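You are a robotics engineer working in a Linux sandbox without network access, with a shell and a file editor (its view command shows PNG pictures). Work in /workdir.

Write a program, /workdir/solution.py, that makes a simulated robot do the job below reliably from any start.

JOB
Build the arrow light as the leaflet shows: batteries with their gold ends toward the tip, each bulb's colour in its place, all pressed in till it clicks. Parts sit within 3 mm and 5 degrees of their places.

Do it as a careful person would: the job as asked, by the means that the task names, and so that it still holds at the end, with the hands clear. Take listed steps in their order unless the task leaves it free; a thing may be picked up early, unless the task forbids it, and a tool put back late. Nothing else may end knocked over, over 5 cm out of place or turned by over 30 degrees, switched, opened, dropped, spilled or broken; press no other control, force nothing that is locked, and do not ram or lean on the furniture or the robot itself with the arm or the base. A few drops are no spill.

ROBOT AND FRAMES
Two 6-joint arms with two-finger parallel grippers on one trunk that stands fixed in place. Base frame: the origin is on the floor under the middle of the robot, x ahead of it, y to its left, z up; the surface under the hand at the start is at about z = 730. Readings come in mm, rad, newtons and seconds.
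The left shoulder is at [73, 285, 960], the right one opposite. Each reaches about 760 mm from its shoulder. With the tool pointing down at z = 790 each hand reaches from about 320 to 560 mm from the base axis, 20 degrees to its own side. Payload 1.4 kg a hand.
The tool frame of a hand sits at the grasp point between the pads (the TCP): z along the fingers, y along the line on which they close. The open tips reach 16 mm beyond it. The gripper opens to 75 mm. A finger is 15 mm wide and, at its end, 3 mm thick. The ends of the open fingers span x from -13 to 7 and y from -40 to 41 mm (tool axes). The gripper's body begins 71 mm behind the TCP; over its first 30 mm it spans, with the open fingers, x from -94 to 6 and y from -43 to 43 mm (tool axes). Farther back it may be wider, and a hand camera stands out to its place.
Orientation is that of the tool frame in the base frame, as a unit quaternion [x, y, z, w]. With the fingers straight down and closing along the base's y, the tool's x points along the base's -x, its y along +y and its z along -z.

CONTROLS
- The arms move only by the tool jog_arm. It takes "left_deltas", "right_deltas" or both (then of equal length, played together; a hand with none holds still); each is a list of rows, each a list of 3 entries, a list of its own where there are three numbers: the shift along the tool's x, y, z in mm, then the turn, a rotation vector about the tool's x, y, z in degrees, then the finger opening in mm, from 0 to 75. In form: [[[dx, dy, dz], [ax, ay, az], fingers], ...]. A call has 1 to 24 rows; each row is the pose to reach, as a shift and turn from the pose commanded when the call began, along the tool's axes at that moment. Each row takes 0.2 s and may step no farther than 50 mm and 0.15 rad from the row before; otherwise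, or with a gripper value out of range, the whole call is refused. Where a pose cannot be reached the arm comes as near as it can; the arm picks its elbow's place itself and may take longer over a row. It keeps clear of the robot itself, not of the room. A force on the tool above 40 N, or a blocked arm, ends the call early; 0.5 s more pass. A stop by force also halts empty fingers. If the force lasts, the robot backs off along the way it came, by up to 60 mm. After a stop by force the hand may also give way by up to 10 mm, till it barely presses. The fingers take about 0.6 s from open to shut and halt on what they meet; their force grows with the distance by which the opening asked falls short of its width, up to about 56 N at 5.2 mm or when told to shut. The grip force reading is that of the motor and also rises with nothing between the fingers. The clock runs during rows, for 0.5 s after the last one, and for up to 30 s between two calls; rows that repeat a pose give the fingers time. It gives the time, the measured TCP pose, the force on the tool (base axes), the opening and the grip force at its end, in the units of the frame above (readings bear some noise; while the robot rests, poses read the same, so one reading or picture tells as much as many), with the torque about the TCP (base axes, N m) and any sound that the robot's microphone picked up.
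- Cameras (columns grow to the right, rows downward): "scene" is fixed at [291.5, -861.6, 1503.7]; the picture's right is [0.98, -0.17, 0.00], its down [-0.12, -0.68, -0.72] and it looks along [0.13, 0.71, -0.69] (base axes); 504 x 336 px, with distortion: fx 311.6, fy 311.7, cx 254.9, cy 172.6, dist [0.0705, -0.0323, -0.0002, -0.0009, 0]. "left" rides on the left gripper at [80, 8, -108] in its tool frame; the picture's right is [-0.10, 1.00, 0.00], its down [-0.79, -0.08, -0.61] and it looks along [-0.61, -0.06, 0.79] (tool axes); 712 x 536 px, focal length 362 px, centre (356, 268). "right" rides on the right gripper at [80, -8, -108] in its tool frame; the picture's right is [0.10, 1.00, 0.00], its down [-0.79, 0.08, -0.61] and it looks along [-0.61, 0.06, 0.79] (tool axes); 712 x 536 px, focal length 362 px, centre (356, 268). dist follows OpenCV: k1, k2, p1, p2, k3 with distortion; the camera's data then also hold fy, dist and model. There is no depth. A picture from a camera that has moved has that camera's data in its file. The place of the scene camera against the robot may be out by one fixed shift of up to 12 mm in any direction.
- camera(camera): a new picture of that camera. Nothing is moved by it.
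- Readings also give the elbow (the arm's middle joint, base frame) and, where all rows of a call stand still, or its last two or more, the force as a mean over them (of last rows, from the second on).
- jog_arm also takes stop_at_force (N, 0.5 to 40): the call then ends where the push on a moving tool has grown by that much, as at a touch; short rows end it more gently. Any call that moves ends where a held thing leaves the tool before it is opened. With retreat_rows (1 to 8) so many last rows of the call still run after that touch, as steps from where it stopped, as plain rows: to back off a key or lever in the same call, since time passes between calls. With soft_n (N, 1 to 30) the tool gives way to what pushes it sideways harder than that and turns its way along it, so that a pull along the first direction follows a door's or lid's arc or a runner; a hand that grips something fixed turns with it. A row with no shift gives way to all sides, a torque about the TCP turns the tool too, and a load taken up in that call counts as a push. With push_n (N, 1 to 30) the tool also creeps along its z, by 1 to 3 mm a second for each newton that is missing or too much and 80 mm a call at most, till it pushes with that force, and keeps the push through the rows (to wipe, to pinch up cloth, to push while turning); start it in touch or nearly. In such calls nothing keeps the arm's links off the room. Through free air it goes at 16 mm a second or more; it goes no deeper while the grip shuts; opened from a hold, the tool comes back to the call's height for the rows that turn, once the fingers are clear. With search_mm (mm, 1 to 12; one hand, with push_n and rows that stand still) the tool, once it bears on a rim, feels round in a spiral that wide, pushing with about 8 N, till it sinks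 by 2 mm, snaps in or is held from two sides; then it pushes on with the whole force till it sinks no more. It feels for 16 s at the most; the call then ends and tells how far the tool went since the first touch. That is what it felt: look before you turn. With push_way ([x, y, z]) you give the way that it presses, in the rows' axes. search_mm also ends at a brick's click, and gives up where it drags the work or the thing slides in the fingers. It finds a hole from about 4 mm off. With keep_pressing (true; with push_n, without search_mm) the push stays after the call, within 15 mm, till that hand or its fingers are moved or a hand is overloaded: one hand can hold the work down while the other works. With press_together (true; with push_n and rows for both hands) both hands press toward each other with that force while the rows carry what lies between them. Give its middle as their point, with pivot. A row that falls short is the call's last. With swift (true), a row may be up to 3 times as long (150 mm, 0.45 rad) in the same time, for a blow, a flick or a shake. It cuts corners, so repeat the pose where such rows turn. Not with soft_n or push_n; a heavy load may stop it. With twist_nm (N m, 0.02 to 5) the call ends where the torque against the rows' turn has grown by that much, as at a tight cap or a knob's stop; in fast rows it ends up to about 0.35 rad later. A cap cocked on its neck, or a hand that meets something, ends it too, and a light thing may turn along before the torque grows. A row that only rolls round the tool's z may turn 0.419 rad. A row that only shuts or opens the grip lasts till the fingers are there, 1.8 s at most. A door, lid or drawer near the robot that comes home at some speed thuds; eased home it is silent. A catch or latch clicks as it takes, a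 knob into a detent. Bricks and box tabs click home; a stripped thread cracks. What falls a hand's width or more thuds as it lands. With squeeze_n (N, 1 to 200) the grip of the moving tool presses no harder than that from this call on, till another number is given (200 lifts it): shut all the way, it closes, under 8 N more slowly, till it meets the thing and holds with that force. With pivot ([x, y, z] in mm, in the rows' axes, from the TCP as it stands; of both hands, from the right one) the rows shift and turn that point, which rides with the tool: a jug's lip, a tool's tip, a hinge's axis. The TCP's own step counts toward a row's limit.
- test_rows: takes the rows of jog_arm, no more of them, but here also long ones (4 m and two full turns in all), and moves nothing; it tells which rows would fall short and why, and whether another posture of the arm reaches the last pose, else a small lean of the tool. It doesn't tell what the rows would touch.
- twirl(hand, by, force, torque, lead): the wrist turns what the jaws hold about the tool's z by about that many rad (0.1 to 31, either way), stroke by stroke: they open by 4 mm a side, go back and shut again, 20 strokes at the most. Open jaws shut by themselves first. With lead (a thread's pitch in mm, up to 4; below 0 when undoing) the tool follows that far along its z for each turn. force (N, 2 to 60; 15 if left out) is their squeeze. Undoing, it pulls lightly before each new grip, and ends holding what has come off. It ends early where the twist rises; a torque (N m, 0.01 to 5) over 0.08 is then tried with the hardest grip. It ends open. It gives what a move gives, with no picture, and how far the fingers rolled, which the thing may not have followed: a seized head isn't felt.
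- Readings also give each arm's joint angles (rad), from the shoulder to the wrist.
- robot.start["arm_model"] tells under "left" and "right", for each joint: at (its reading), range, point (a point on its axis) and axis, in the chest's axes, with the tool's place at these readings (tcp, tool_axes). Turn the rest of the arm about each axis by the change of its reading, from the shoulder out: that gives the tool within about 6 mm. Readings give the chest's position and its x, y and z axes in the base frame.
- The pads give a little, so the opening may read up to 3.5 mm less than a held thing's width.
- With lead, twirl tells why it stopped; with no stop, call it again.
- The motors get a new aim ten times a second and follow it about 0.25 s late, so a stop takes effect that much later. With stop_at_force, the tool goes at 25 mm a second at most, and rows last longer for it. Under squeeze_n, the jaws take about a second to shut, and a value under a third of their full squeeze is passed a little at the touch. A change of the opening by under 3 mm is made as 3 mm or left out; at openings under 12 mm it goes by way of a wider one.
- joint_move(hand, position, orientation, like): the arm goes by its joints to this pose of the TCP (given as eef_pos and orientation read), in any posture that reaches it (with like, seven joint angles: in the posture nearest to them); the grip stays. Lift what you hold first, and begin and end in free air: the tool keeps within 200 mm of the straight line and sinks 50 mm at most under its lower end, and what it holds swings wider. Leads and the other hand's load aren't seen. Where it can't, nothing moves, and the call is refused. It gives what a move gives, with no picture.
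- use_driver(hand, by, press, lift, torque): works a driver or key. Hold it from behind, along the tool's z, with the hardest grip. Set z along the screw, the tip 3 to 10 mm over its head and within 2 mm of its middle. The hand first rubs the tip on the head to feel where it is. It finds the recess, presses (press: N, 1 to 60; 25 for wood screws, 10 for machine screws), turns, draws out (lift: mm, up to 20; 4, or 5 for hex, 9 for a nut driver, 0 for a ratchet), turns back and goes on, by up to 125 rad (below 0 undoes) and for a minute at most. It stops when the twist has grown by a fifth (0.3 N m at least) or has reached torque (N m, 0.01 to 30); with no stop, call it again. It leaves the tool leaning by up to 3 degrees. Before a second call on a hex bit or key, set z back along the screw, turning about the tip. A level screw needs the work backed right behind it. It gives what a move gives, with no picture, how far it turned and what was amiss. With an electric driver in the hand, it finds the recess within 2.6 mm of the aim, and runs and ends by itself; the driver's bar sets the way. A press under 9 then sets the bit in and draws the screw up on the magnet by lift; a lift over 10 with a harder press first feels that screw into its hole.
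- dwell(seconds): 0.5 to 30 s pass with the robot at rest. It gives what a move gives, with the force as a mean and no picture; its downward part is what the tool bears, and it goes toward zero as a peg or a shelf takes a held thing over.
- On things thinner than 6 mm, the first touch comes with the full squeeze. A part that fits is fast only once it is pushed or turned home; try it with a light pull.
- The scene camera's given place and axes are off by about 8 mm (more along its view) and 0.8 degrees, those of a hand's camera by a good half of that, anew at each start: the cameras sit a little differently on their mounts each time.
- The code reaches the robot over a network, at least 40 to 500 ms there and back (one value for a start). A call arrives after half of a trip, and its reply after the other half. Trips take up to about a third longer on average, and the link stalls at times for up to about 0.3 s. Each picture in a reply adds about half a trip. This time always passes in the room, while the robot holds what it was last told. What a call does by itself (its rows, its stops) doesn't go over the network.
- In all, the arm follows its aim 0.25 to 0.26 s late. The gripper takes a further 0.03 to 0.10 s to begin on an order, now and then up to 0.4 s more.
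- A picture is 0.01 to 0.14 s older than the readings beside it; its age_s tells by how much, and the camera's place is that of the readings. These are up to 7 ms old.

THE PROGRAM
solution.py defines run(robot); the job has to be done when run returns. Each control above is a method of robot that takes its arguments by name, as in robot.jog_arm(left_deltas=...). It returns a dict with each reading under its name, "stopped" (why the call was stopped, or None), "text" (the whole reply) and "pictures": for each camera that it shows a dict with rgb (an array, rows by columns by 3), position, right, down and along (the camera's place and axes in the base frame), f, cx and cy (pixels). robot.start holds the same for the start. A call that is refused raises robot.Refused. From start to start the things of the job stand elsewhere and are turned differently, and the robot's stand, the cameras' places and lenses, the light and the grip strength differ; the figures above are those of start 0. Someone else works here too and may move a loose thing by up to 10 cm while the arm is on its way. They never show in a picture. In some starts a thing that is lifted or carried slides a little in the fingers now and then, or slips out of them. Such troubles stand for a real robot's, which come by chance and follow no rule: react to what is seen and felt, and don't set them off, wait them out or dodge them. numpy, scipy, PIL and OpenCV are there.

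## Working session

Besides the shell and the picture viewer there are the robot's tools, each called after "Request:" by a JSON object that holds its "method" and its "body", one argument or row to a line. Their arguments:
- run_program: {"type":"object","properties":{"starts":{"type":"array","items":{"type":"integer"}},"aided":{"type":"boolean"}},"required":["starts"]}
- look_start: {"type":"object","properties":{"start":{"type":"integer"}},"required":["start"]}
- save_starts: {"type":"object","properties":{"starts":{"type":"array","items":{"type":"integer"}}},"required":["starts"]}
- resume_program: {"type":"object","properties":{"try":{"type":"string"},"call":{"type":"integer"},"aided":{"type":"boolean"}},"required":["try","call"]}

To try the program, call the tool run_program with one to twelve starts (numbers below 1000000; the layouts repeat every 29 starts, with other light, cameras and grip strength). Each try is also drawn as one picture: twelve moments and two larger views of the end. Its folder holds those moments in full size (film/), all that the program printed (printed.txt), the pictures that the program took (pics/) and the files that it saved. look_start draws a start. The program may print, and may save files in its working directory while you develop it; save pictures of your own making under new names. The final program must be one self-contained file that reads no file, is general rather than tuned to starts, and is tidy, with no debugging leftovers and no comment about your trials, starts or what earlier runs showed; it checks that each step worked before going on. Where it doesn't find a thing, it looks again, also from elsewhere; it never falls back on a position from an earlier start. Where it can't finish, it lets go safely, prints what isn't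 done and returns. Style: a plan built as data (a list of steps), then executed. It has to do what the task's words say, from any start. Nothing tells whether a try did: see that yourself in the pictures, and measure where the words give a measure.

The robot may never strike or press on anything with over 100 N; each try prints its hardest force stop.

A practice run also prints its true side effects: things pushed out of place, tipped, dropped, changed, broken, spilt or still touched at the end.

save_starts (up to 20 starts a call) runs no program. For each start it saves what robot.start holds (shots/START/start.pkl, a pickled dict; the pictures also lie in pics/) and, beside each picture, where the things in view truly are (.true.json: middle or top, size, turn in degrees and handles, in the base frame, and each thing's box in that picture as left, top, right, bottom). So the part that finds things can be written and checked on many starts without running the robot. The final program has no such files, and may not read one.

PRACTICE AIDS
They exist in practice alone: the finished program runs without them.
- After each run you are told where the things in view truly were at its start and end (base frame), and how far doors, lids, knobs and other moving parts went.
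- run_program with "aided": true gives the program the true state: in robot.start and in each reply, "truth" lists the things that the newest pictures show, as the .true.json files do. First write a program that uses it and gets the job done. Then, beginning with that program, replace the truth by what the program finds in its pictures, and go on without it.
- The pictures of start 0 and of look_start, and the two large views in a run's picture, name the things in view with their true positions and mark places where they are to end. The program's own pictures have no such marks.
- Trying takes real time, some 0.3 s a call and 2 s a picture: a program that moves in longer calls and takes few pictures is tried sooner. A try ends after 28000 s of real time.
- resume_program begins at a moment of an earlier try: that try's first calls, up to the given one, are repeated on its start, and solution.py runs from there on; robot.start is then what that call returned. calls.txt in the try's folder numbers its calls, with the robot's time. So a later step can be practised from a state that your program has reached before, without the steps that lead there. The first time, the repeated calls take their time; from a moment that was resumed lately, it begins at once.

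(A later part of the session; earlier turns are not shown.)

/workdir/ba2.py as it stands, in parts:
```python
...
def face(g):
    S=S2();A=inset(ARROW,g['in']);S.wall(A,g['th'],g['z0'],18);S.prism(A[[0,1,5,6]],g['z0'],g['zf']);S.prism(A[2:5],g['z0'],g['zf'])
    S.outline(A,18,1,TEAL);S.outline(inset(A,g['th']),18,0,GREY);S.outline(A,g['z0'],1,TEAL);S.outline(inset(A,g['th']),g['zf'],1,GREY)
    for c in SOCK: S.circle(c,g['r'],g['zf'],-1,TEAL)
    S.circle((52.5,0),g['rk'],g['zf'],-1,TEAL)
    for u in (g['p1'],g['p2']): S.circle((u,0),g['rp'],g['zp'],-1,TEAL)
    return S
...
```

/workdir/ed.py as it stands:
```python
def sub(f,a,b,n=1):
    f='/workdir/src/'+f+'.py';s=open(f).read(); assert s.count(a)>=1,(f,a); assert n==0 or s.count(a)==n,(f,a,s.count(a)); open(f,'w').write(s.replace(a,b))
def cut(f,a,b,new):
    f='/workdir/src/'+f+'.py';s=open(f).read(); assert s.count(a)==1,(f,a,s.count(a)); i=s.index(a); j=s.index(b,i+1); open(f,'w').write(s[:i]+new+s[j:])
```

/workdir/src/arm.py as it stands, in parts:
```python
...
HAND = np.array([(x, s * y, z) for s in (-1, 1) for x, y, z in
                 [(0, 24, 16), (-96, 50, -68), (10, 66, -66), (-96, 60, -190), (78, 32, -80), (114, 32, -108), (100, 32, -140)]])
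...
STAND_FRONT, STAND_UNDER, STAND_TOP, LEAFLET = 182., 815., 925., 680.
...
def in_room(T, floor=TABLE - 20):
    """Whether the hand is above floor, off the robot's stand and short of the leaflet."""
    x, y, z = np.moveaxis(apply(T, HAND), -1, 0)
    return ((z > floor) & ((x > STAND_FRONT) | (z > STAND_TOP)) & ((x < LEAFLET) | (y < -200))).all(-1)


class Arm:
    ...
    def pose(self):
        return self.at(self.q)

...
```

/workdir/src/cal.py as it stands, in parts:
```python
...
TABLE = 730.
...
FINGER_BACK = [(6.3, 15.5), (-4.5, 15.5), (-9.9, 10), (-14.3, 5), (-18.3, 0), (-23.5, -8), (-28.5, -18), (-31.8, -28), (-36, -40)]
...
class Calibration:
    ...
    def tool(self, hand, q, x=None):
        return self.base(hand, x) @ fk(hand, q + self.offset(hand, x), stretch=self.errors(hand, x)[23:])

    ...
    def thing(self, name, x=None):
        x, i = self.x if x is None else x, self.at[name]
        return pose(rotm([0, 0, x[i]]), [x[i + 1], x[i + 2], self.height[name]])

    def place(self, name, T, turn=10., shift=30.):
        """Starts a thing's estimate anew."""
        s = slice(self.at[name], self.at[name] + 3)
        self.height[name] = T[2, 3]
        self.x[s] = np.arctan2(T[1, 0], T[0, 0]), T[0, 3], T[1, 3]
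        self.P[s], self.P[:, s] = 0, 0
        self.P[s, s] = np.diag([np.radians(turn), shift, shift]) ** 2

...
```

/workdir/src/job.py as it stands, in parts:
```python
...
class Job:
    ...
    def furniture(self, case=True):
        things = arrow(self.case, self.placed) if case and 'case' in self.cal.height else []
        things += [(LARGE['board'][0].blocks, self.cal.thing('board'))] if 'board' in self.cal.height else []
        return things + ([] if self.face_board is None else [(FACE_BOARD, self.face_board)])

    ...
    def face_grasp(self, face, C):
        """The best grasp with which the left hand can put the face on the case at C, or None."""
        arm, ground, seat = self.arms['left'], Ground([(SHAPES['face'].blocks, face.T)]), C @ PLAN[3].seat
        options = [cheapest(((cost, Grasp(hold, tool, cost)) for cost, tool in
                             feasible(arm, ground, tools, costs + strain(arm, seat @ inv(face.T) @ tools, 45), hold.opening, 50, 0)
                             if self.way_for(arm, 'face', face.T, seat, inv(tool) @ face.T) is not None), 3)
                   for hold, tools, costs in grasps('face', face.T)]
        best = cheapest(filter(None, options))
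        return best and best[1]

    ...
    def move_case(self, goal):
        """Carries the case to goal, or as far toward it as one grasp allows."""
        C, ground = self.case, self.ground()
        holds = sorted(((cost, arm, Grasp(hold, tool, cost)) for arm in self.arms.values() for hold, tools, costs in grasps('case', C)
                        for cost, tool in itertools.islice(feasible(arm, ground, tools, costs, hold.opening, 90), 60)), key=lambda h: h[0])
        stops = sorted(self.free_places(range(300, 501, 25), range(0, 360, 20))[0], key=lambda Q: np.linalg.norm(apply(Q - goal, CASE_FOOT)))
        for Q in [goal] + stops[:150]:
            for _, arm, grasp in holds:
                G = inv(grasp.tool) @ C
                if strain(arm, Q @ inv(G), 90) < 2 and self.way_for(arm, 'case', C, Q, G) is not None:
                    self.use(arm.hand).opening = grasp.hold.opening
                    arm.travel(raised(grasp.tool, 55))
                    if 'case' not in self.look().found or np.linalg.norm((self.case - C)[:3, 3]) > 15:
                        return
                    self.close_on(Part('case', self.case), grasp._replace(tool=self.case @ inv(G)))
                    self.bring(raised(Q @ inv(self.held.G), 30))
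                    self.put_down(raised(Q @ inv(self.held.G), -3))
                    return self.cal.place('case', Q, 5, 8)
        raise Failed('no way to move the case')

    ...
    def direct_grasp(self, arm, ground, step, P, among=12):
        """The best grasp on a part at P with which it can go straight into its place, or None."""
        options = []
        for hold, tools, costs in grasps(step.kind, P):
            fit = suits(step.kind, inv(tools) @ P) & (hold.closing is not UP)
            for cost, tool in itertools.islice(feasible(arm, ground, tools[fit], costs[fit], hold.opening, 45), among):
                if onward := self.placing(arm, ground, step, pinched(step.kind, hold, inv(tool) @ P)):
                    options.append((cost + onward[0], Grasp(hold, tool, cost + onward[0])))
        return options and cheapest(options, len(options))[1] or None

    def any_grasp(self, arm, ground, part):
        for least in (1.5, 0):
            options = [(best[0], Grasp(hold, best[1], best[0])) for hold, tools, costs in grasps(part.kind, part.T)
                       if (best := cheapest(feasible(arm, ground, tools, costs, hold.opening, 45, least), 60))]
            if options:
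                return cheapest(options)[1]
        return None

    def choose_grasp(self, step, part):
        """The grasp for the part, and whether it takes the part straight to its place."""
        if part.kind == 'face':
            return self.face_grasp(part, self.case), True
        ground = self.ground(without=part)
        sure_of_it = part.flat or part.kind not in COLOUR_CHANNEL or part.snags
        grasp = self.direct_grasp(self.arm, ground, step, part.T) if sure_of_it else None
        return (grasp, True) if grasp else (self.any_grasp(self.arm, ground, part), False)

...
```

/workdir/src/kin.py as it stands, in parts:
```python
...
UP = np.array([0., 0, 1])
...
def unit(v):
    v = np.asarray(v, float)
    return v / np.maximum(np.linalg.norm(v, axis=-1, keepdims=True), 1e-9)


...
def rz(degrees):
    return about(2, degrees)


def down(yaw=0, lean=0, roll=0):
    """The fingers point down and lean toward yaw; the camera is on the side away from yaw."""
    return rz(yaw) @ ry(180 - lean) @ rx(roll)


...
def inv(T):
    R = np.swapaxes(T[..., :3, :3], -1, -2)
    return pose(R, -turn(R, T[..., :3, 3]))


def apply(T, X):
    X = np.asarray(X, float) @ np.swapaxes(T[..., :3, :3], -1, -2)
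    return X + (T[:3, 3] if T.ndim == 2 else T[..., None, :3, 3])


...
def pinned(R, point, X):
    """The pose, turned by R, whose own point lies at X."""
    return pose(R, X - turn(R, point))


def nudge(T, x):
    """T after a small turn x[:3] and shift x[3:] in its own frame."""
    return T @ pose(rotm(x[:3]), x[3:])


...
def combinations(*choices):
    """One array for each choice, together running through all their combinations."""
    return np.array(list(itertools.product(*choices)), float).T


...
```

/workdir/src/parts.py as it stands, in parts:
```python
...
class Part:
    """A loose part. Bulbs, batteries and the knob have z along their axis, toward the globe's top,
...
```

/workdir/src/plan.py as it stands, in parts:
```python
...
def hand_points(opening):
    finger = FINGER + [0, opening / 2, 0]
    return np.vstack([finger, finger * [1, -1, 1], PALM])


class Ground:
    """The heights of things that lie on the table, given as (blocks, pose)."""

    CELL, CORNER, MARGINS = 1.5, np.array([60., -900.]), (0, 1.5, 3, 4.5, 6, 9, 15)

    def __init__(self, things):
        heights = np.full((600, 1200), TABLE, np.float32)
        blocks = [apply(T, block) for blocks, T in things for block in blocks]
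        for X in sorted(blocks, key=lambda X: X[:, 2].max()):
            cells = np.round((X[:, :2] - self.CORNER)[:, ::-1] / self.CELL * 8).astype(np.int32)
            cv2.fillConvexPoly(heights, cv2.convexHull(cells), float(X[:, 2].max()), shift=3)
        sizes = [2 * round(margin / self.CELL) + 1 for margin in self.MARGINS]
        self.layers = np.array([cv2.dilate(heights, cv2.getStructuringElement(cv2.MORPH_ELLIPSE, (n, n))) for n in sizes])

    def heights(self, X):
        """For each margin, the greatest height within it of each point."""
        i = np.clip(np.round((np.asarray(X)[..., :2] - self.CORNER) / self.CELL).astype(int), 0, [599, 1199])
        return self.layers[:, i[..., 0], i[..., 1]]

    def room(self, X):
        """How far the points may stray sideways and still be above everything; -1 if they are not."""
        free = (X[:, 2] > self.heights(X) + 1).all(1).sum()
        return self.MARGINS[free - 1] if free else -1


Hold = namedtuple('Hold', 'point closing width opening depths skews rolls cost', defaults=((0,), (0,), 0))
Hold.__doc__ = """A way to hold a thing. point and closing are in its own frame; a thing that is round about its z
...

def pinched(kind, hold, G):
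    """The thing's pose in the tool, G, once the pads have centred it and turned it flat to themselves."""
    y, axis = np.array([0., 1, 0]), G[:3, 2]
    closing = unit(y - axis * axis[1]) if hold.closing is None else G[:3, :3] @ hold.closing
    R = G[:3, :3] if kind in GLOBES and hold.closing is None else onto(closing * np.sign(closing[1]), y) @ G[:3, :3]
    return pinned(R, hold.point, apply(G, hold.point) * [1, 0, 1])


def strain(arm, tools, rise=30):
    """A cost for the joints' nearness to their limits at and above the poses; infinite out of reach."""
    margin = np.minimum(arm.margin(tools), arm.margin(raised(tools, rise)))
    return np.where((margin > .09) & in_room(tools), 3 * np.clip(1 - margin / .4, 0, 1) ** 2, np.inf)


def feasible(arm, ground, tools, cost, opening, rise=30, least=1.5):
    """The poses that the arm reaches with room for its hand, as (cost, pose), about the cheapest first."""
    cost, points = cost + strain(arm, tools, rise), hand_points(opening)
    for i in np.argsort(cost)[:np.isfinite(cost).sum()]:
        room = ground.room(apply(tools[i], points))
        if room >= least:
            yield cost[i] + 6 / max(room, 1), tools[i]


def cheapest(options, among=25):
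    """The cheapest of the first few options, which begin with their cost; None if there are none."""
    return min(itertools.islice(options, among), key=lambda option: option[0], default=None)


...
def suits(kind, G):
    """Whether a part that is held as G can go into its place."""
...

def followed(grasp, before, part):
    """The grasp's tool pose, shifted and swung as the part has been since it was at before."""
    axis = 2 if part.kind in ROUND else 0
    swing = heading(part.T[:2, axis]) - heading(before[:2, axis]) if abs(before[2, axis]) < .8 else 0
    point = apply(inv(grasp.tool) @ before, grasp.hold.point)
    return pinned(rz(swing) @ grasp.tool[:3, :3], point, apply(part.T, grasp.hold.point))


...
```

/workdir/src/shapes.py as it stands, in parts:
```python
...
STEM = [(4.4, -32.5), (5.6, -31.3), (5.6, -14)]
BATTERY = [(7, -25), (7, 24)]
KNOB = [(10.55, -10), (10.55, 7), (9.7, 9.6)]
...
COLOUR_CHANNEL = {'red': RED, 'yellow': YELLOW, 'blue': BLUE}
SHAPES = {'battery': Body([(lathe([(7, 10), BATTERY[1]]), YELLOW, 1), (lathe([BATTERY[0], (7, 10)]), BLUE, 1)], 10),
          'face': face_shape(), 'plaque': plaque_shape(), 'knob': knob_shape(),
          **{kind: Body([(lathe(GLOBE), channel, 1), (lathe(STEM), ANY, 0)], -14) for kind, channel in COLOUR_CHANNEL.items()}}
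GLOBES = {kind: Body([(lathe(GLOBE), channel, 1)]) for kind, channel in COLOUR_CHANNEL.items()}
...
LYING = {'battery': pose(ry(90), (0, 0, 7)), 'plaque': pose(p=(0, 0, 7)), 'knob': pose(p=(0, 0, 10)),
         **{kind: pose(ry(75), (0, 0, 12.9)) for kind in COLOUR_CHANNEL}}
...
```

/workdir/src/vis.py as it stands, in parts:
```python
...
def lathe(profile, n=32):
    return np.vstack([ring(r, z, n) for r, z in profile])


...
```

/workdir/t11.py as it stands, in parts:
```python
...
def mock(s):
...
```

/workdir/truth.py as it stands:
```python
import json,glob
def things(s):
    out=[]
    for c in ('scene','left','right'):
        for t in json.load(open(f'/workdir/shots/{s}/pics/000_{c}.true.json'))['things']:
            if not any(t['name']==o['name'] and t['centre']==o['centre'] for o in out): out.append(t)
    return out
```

```bash
cd /workdir && cp -r src src_old5 && cat > e1.py <<'E'
exec(open('ed.py').read())
cut('plan',"Hold = namedtuple(","def pinched(",'''Hold = namedtuple('Hold', 'point closing width opening pads skews rolls cost', defaults=((0,), (0,), 0))
Hold.__doc__ = """A way to hold a thing. point and closing are in its own frame; a thing that is round about its z
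and held across has no closing. pads tell where between the fingers the point may lie, best first."""
Grasp = namedtuple('Grasp', 'hold tool cost')
PAD_MIDDLE = -2.


def pads(*depths, x=PAD_MIDDLE):
    return [(x, 0, depth) for depth in depths]


def either_way(*angles):
    return [0] + [s * angle for angle in angles for s in (-1, 1)]


HOLDS = {
    'case': [Hold((-14.5, v, 26), (0, 1, 0), 31.5, 41, pads(2, 5)) for v in (39.25, -39.25)],
    'face': [Hold((u, v, 13), (0, 1, 0), 3, 16, pads(10), cost=abs(u + 10) / 15) for u in (-10, 5, -30, -55) for v in (53.5, -53.5)],
    'battery': [Hold((0, 0, 0), None, 14, opening, pads(9.5, 11, 12.5), either_way(10), either_way(8), cost) for opening, cost in ((27, 0), (21, 4))],
    'plaque': [Hold((u, 0, 0), (0, 1, 0), 28, 42, pads(10, 12, 14), either_way(8), either_way(8), abs(u) / 12) for u in either_way(18, 36)],
    'knob': [Hold((0, 0, 0), None, 21, 34, pads(9, 11, 7) + pads(11, x=1.5))],
    **{kind: [Hold((0, 0, 0), None, 25.7, opening, pads(6, 8, 10), either_way(15, 30), either_way(10, 20), cost) for opening, cost in ((38, 0), (32, 4))]
       for kind in COLOUR_CHANNEL}}
SPARE_HOLDS = {  # only good for moving a part out of a corner, or in from afar
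    'battery': [Hold((0, 0, u), None, 14, opening, pads(11, 12.5) + pads(11, 13, x=3), either_way(10, 20), either_way(8, 16), abs(u) / 5 + cost)
                for opening, cost in ((27, 2), (21, 6)) for u in either_way(14)] + [Hold((0, 0, 0), UP, 50, 64, pads(8, 10, 12) + pads(12, x=3), cost=4)],
    'plaque': [Hold((u, 0, 0), (0, 1, 0), 28, 38, pads(12, 14, x=3), either_way(8, 16), either_way(8), 3 + abs(u) / 12) for u in either_way(20, 40)],
    'knob': [Hold((0, 0, 0), None, 21, 30, pads(11, 13, x=1.5), either_way(12), either_way(10, 20), 4)],
    **{kind: [Hold((0, 0, 0), None, 25.7, opening, pads(9, 11) + pads(11, x=1), either_way(15, 30, 45, 60), either_way(10, 20, 27, 34), cost)
              for opening, cost in ((38, 2), (33, 6))] + [Hold((0, 0, -9), UP, 47, 62, pads(8, 10, 12), cost=6)] for kind in COLOUR_CHANNEL}}
LEANS = (-42, -38, -34, -28, -20, -10, -5, 0, 5, 10, 20, 28, 34, 39, 43, 47)


def grasps(holds, P):
    """For each hold on a thing at P: the hold, the tool's poses and their costs."""
    for hold in holds:
        standing = hold.closing is None and abs(P[2, 2]) > .8
        if hold.closing is UP and abs(P[2, 2]) > .5:
            continue
        y = np.array([0., 1, 0]) if standing else unit(np.cross(UP, P[:3, 2])) if hold.closing is None else P[:3, :3] @ hold.closing
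        x = unit(np.cross(y, UP))
        flip, skew, lean, roll, pad = combinations(range(0, 360, 15 if standing else 180), (0,) if standing else hold.skews,
                                                   LEANS, (0,) if standing else hold.rolls, range(len(hold.pads)))
        points = np.array(hold.pads)[pad.astype(int)]
        tools = pinned(np.c_[x, y, np.cross(x, y)] @ down(flip + skew, lean, roll), points, apply(P, hold.point))
        off = np.linalg.norm(points - hold.pads[0], axis=1)
        yield hold, tools, hold.cost + (skew / 15) ** 2 + (roll / 9) ** 2 + (lean / 32) ** 2 + off / 2


def backed(tool, distance):
    """The tool's pose drawn back as steeply as it can be without the fingers moving sideways."""
    return pose(tool[:3, :3], tool[:3, 3] + distance * unit(UP - tool[:3, 1] * tool[2, 1]))


''')
sub('plan','''    cost, points = cost + strain(arm, tools, rise), hand_points(opening)
''','''    cost, points = cost + strain(arm, tools, rise), hand_points(opening)
    cost[apply(tools, corners(opening))[..., 2].min(1) < TABLE + 1] = np.inf
''')
sub('plan','''class Ground:''','''def corners(opening):
    """The points of the hand that would be the first to touch a level surface."""
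    tips = [(x, s * (opening / 2 + 2.85), z) for s in (-1, 1) for x, z in FINGER_BACK[:3]]
    return np.vstack([tips, HAND[HAND[:, 2] < 0]])


class Ground:''')
sub('job',"in grasps('face', face.T)","in grasps(HOLDS['face'], face.T)")
sub('job',"in grasps('case', C)","in grasps(HOLDS['case'], C)")
sub('job',"in grasps(step.kind, P):","in grasps(HOLDS[step.kind], P):")
sub('job',"fit = suits(step.kind, inv(tools) @ P) & (hold.closing is not UP)","fit = suits(step.kind, inv(tools) @ P)")
sub('job',"in grasps(part.kind, part.T)","in grasps(HOLDS[part.kind] + SPARE_HOLDS[part.kind], part.T)")
sub('arm','''    """Whether the hand is above floor, off the robot's stand and short of the leaflet."""
    x, y, z = np.moveaxis(apply(T, HAND), -1, 0)
    return ((z > floor) & ((x > STAND_FRONT) | (z > STAND_TOP)) & ((x < LEAFLET) | (y < -200))).all(-1)''','''    """Whether the hand is above floor and off the robot's stand, and its body short of the leaflet."""
    x, y, z = np.moveaxis(apply(T, HAND), -1, 0)
    return ((z > floor) & ((x > STAND_FRONT) | (z > STAND_TOP)) & ((x < LEAFLET) | (y < -200) | (HAND[:, 2] > 0))).all(-1)''')
E
python3 e1.py && cat > t34.py <<'E'
exec(open('t11.py').read().split("class V:")[0])
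j=mock(21);arm=j.arms['right'];flat=Ground([])
import time
for kind in ('red','battery','plaque'):
  out=[]
  for a in range(0,181,15):
    best=None
    for r in range(720,540,-6):
        P=pose(rz(a),[60+r,-300,TABLE])@LYING[kind];p=Part(kind,P)
        g=j.any_grasp(arm,flat,p)
        if g: best=(r,g);break
    T=best[1].tool
    out.append(f'{a}:{best[0]}(l{np.degrees(np.arcsin(-T[2,0])):.0f} r{np.degrees(np.arcsin(T[2,1])):.0f})')
  print(kind,*out)
for s in (6,7,10,13,14,20,21,11,24):
    j=mock(s);arm=j.arms['right']
    for p in j.loose:
        r=np.hypot(p.place[0]-60,p.place[1]+300)
        if r>610 and p.place[1]<0:
            t0=time.time();c=p.place-p.T[:3,2]*9*(p.kind in GLOBES);res=''
            g=Ground(j.furniture(False)+[(SHAPES[q.kind].blocks,q.T) for q in j.loose if q is not p])
            for a in range(0,360,20):
                P=pose(rz(a)@LYING[p.kind][:3,:3],c);P=nudge(P,[0,0,0,0,0,9*(p.kind in GLOBES)])
                res+='+' if j.any_grasp(arm,g,Part(p.kind,P)) else '.'
            print(s,p.kind,c.round(),round(r),res,round((time.time()-t0)/18,2))
E
python3 t34.py
```

```text
red 0:678(l47 r0) 15:678(l47 r0) 30:678(l47 r0) 45:678(l47 r0) 60:678(l43 r-14) 75:678(l43 r-14) 90:678(l43 r-14) 105:678(l43 r14) 120:678(l43 r14) 135:678(l47 r0) 150:678(l47 r0) 165:678(l47 r0) 180:678(l47 r0)
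battery 0:678(l43 r-6) 15:678(l43 r-6) 30:678(l43 r-6) 45:672(l43 r-6) 60:654(l43 r-6) 75:654(l43 r0) 90:660(l43 r0) 105:654(l43 r0) 120:654(l43 r6) 135:672(l43 r6) 150:678(l43 r6) 165:678(l43 r6) 180:678(l43 r-6)
plaque 0:714(l47 r0) 15:714(l47 r0) 30:708(l47 r0) 45:684(l43 r-6) 60:660(l43 r-6) 75:624(l43 r-6) 90:594(l43 r6) 105:618(l43 r6) 120:648(l43 r6) 135:678(l43 r6) 150:708(l47 r0) 165:714(l47 r0) 180:714(l47 r0)
6 red [ 710. -457.  741.] 667 .......+.......... 0.14
7 battery [665. -86. 737.] 642 +.......++.......+ 0.13
10 yellow [ 633. -577.  741.] 644 ++++++++++++++++++ 0.09
13 red [ 695. -357.  741.] 636 ++++++++++++++++++ 0.08
14 red [ 701. -353.  741.] 635 ++++++++++..++++++ 0.09
14 yellow [ 722. -217.  743.] 667 .....++++++++.++++ 0.08
20 yellow [ 686. -441.  741.] 649 ++++++++++++++++++ 0.14
21 blue [ 732. -430.  741.] 680 .................. 0.16
21 yellow [ 651. -129.  743.] 623 ++++++++++++++++++ 0.1
11 battery [ 660. -448.  746.] 618 ++++++++++++++++++ 0.23
24 battery [ 670. -426.  737.] 623 ++++++++++++++++++ 0.08
```

```bash
cd /workdir && cat > e1.py <<'E'
exec(open('ed.py').read())
cut('plan',"Hold = namedtuple(","def pads(",'''LEANS = (-42, -38, -34, -28, -20, -10, -5, 0, 5, 10, 20, 28, 34, 39, 43, 47)
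Hold = namedtuple('Hold', 'point closing width opening pads skews rolls cost leans flips', defaults=((0,), (0,), 0, LEANS, (0, 180)))
Hold.__doc__ = """A way to hold a thing. point and closing are in its own frame; a thing that is round about its z
and held across has no closing. pads tell where between the fingers the point may lie, best first."""
Grasp = namedtuple('Grasp', 'hold tool cost')
PAD_MIDDLE = -2.


''')
cut('plan',"SPARE_HOLDS = {","def backed(",'''SPARE_BULB_HOLDS = [
    *(Hold((0, 0, 0), None, 25.7, opening, pads(9, 11.5), range(-90, 90, 15), either_way(10, 20, 28, 35, 40, 45), cost) for opening, cost in ((38, 2), (33, 6))),
    Hold((0, 0, -9), UP, 47, 62, pads(8, 10, 12), cost=6),
    Hold((0, 0, -23), None, 11.2, 25, pads(11, 13, x=3), either_way(10, 20, 30), either_way(8, 16), 7, LEANS[-5:], (0,))]
SPARE_HOLDS = {  # only good for moving a part out of a corner, or in from afar
    'battery': [Hold((0, 0, u), None, 14, opening, pads(11, 12.5) + pads(11, 13, x=3), either_way(10, 20), either_way(8, 16, 24), abs(u) / 5 + cost)
                for opening, cost in ((27, 2), (21, 6)) for u in either_way(15)] + [Hold((0, 0, 0), UP, 50, 64, pads(8, 10, 12) + pads(12, x=3), cost=4)],
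    'plaque': [Hold((u, 0, 0), (0, 1, 0), 28, 38, pads(12, 14, x=3), either_way(8, 16), either_way(8), 3 + abs(u) / 12) for u in either_way(20, 40)],
    'knob': [Hold((0, 0, 0), None, 21, 30, pads(11, 13, x=1.5), either_way(12), either_way(10, 20), 4)],
    **{kind: SPARE_BULB_HOLDS for kind in COLOUR_CHANNEL}}


def grasps(holds, P):
    """For each hold on a thing at P: the hold, the tool's poses and their costs."""
    for hold in holds:
        standing = hold.closing is None and abs(P[2, 2]) > .8
        if (hold.closing is UP or hold.point[2] < -20) and abs(P[2, 2]) > .5:
            continue
        y = np.array([0., 1, 0]) if standing else unit(np.cross(UP, P[:3, 2])) if hold.closing is None else P[:3, :3] @ hold.closing
        x = unit(np.cross(y, UP))
        flip, skew, lean, roll, pad = combinations(range(0, 360, 15) if standing else hold.flips, (0,) if standing else hold.skews,
                                                   hold.leans, (0,) if standing else hold.rolls, range(len(hold.pads)))
        points = np.array(hold.pads)[pad.astype(int)]
        tools = pinned(np.c_[x, y, np.cross(x, y)] @ down(flip + skew, lean, roll), points, apply(P, hold.point))
        crooked = (skew / max(15, skew.max() / 1.5)) ** 2 + (roll / max(9, roll.max() / 3)) ** 2 + (lean / 32) ** 2
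        yield hold, tools, hold.cost + crooked + np.linalg.norm(points - hold.pads[0], axis=1) / 2


''')
cut('plan',"def corners(opening):","class Ground:",'''def lowest(tools, opening):
    """The height of the hand's lowest point."""
    tips = [(x, s * (opening / 2 + 2.85), z) for s in (-1, 1) for x, z in FINGER_BACK[:3]]
    return apply(tools, np.vstack([tips, HAND[HAND[:, 2] < 0]]))[..., 2].min(-1)


''')
cut('plan',"def feasible(","def cheapest(",'''def feasible(arm, ground, tools, cost, opening, rise=30, least=1.5, width=None):
    """The poses that the arm reaches with room for its hand, as (cost, pose), about the cheapest first.

    With the width to which the fingers will close, a finger may have to rest on the table while they are open."""
    dip = np.maximum(0, TABLE + 1.01 - lowest(tools, opening))
    clear = dip == 0 if width is None else lowest(tools, width) > TABLE
    cost, points = np.where(clear, cost + dip + strain(arm, tools, rise), np.inf), hand_points(opening)
    for i in np.argsort(cost)[:np.isfinite(cost).sum()]:
        room = ground.room(apply(tools[i], points) + dip[i] * UP)
        if room >= least:
            yield cost[i] + 6 / max(room, 1), tools[i]


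''')
cut('job',"    def any_grasp(","    def choose_grasp(",'''    def any_grasp(self, arm, part, others=True):
        """The best grasp with which the part can be moved, or None; without others, as if no other part were loose."""
        things = self.furniture() + [(SHAPES[other.kind].blocks, other.T) for other in self.loose if others and other is not part]
        ground = Ground(things + [(STEM_BLOCKS, part.T)] * (part.kind in GLOBES and part.T[2, 2] < .8))
        for least in (1.5, 0):
            options = [(best[0], Grasp(hold, best[1], best[0]))
                       for hold, tools, costs in grasps(HOLDS[part.kind] + SPARE_HOLDS[part.kind], part.T)
                       if (best := cheapest(feasible(arm, ground, tools, costs + toppling(part.kind, inv(tools) @ part.T),
                                                     hold.opening, 35, least, hold.width), 60))]
            if options:
                return cheapest(options)[1]
        return None

''')
sub('job',"(self.any_grasp(self.arm, ground, part), False)","(self.any_grasp(self.arm, part), False)")
sub('plan',"def followed(",'''def toppling(kind, G):
    """A cost for how far from upright a knob that is held as G would have to be put down."""
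    return np.maximum(0, np.degrees(np.arccos(np.clip(-G[..., 2, 2], -1, 1))) - 35) / 4 * (kind == 'knob')


def followed(''')
sub('shapes',"BATTERY = [(7, -25)","STEM_BLOCKS = [lathe([(5.6, z - 6), (5.6, z)], 12) for z in (-14, -20, -26)]\nBATTERY = [(7, -25)")
E
python3 e1.py && sed -i 's/j.any_grasp(arm,flat,p)/bare.any_grasp(arm,p)/; s/flat=Ground(\[\])/bare=mock(21);bare.loose=[];bare.furniture=lambda:[]/; s/res+=.*/q=Part(p.kind,P);L=j.loose;j.loose=[x for x in L if x is not p];j.cal.height.pop("case",0);res+="+" if j.any_grasp(arm,q) else "o" if j.any_grasp(arm,q,False) else ".";j.loose=L/; s/range(720,540,-6)/range(732,540,-6)/' t34.py && python3 t34.py
```

```text
Traceback (most recent call last):
  File "/workdir/t34.py", line 10, in <module>
    g=bare.any_grasp(arm,p)
  File "<string>", line 1961, in any_grasp
TypeError: can't multiply sequence by non-int of type 'numpy.bool'
```

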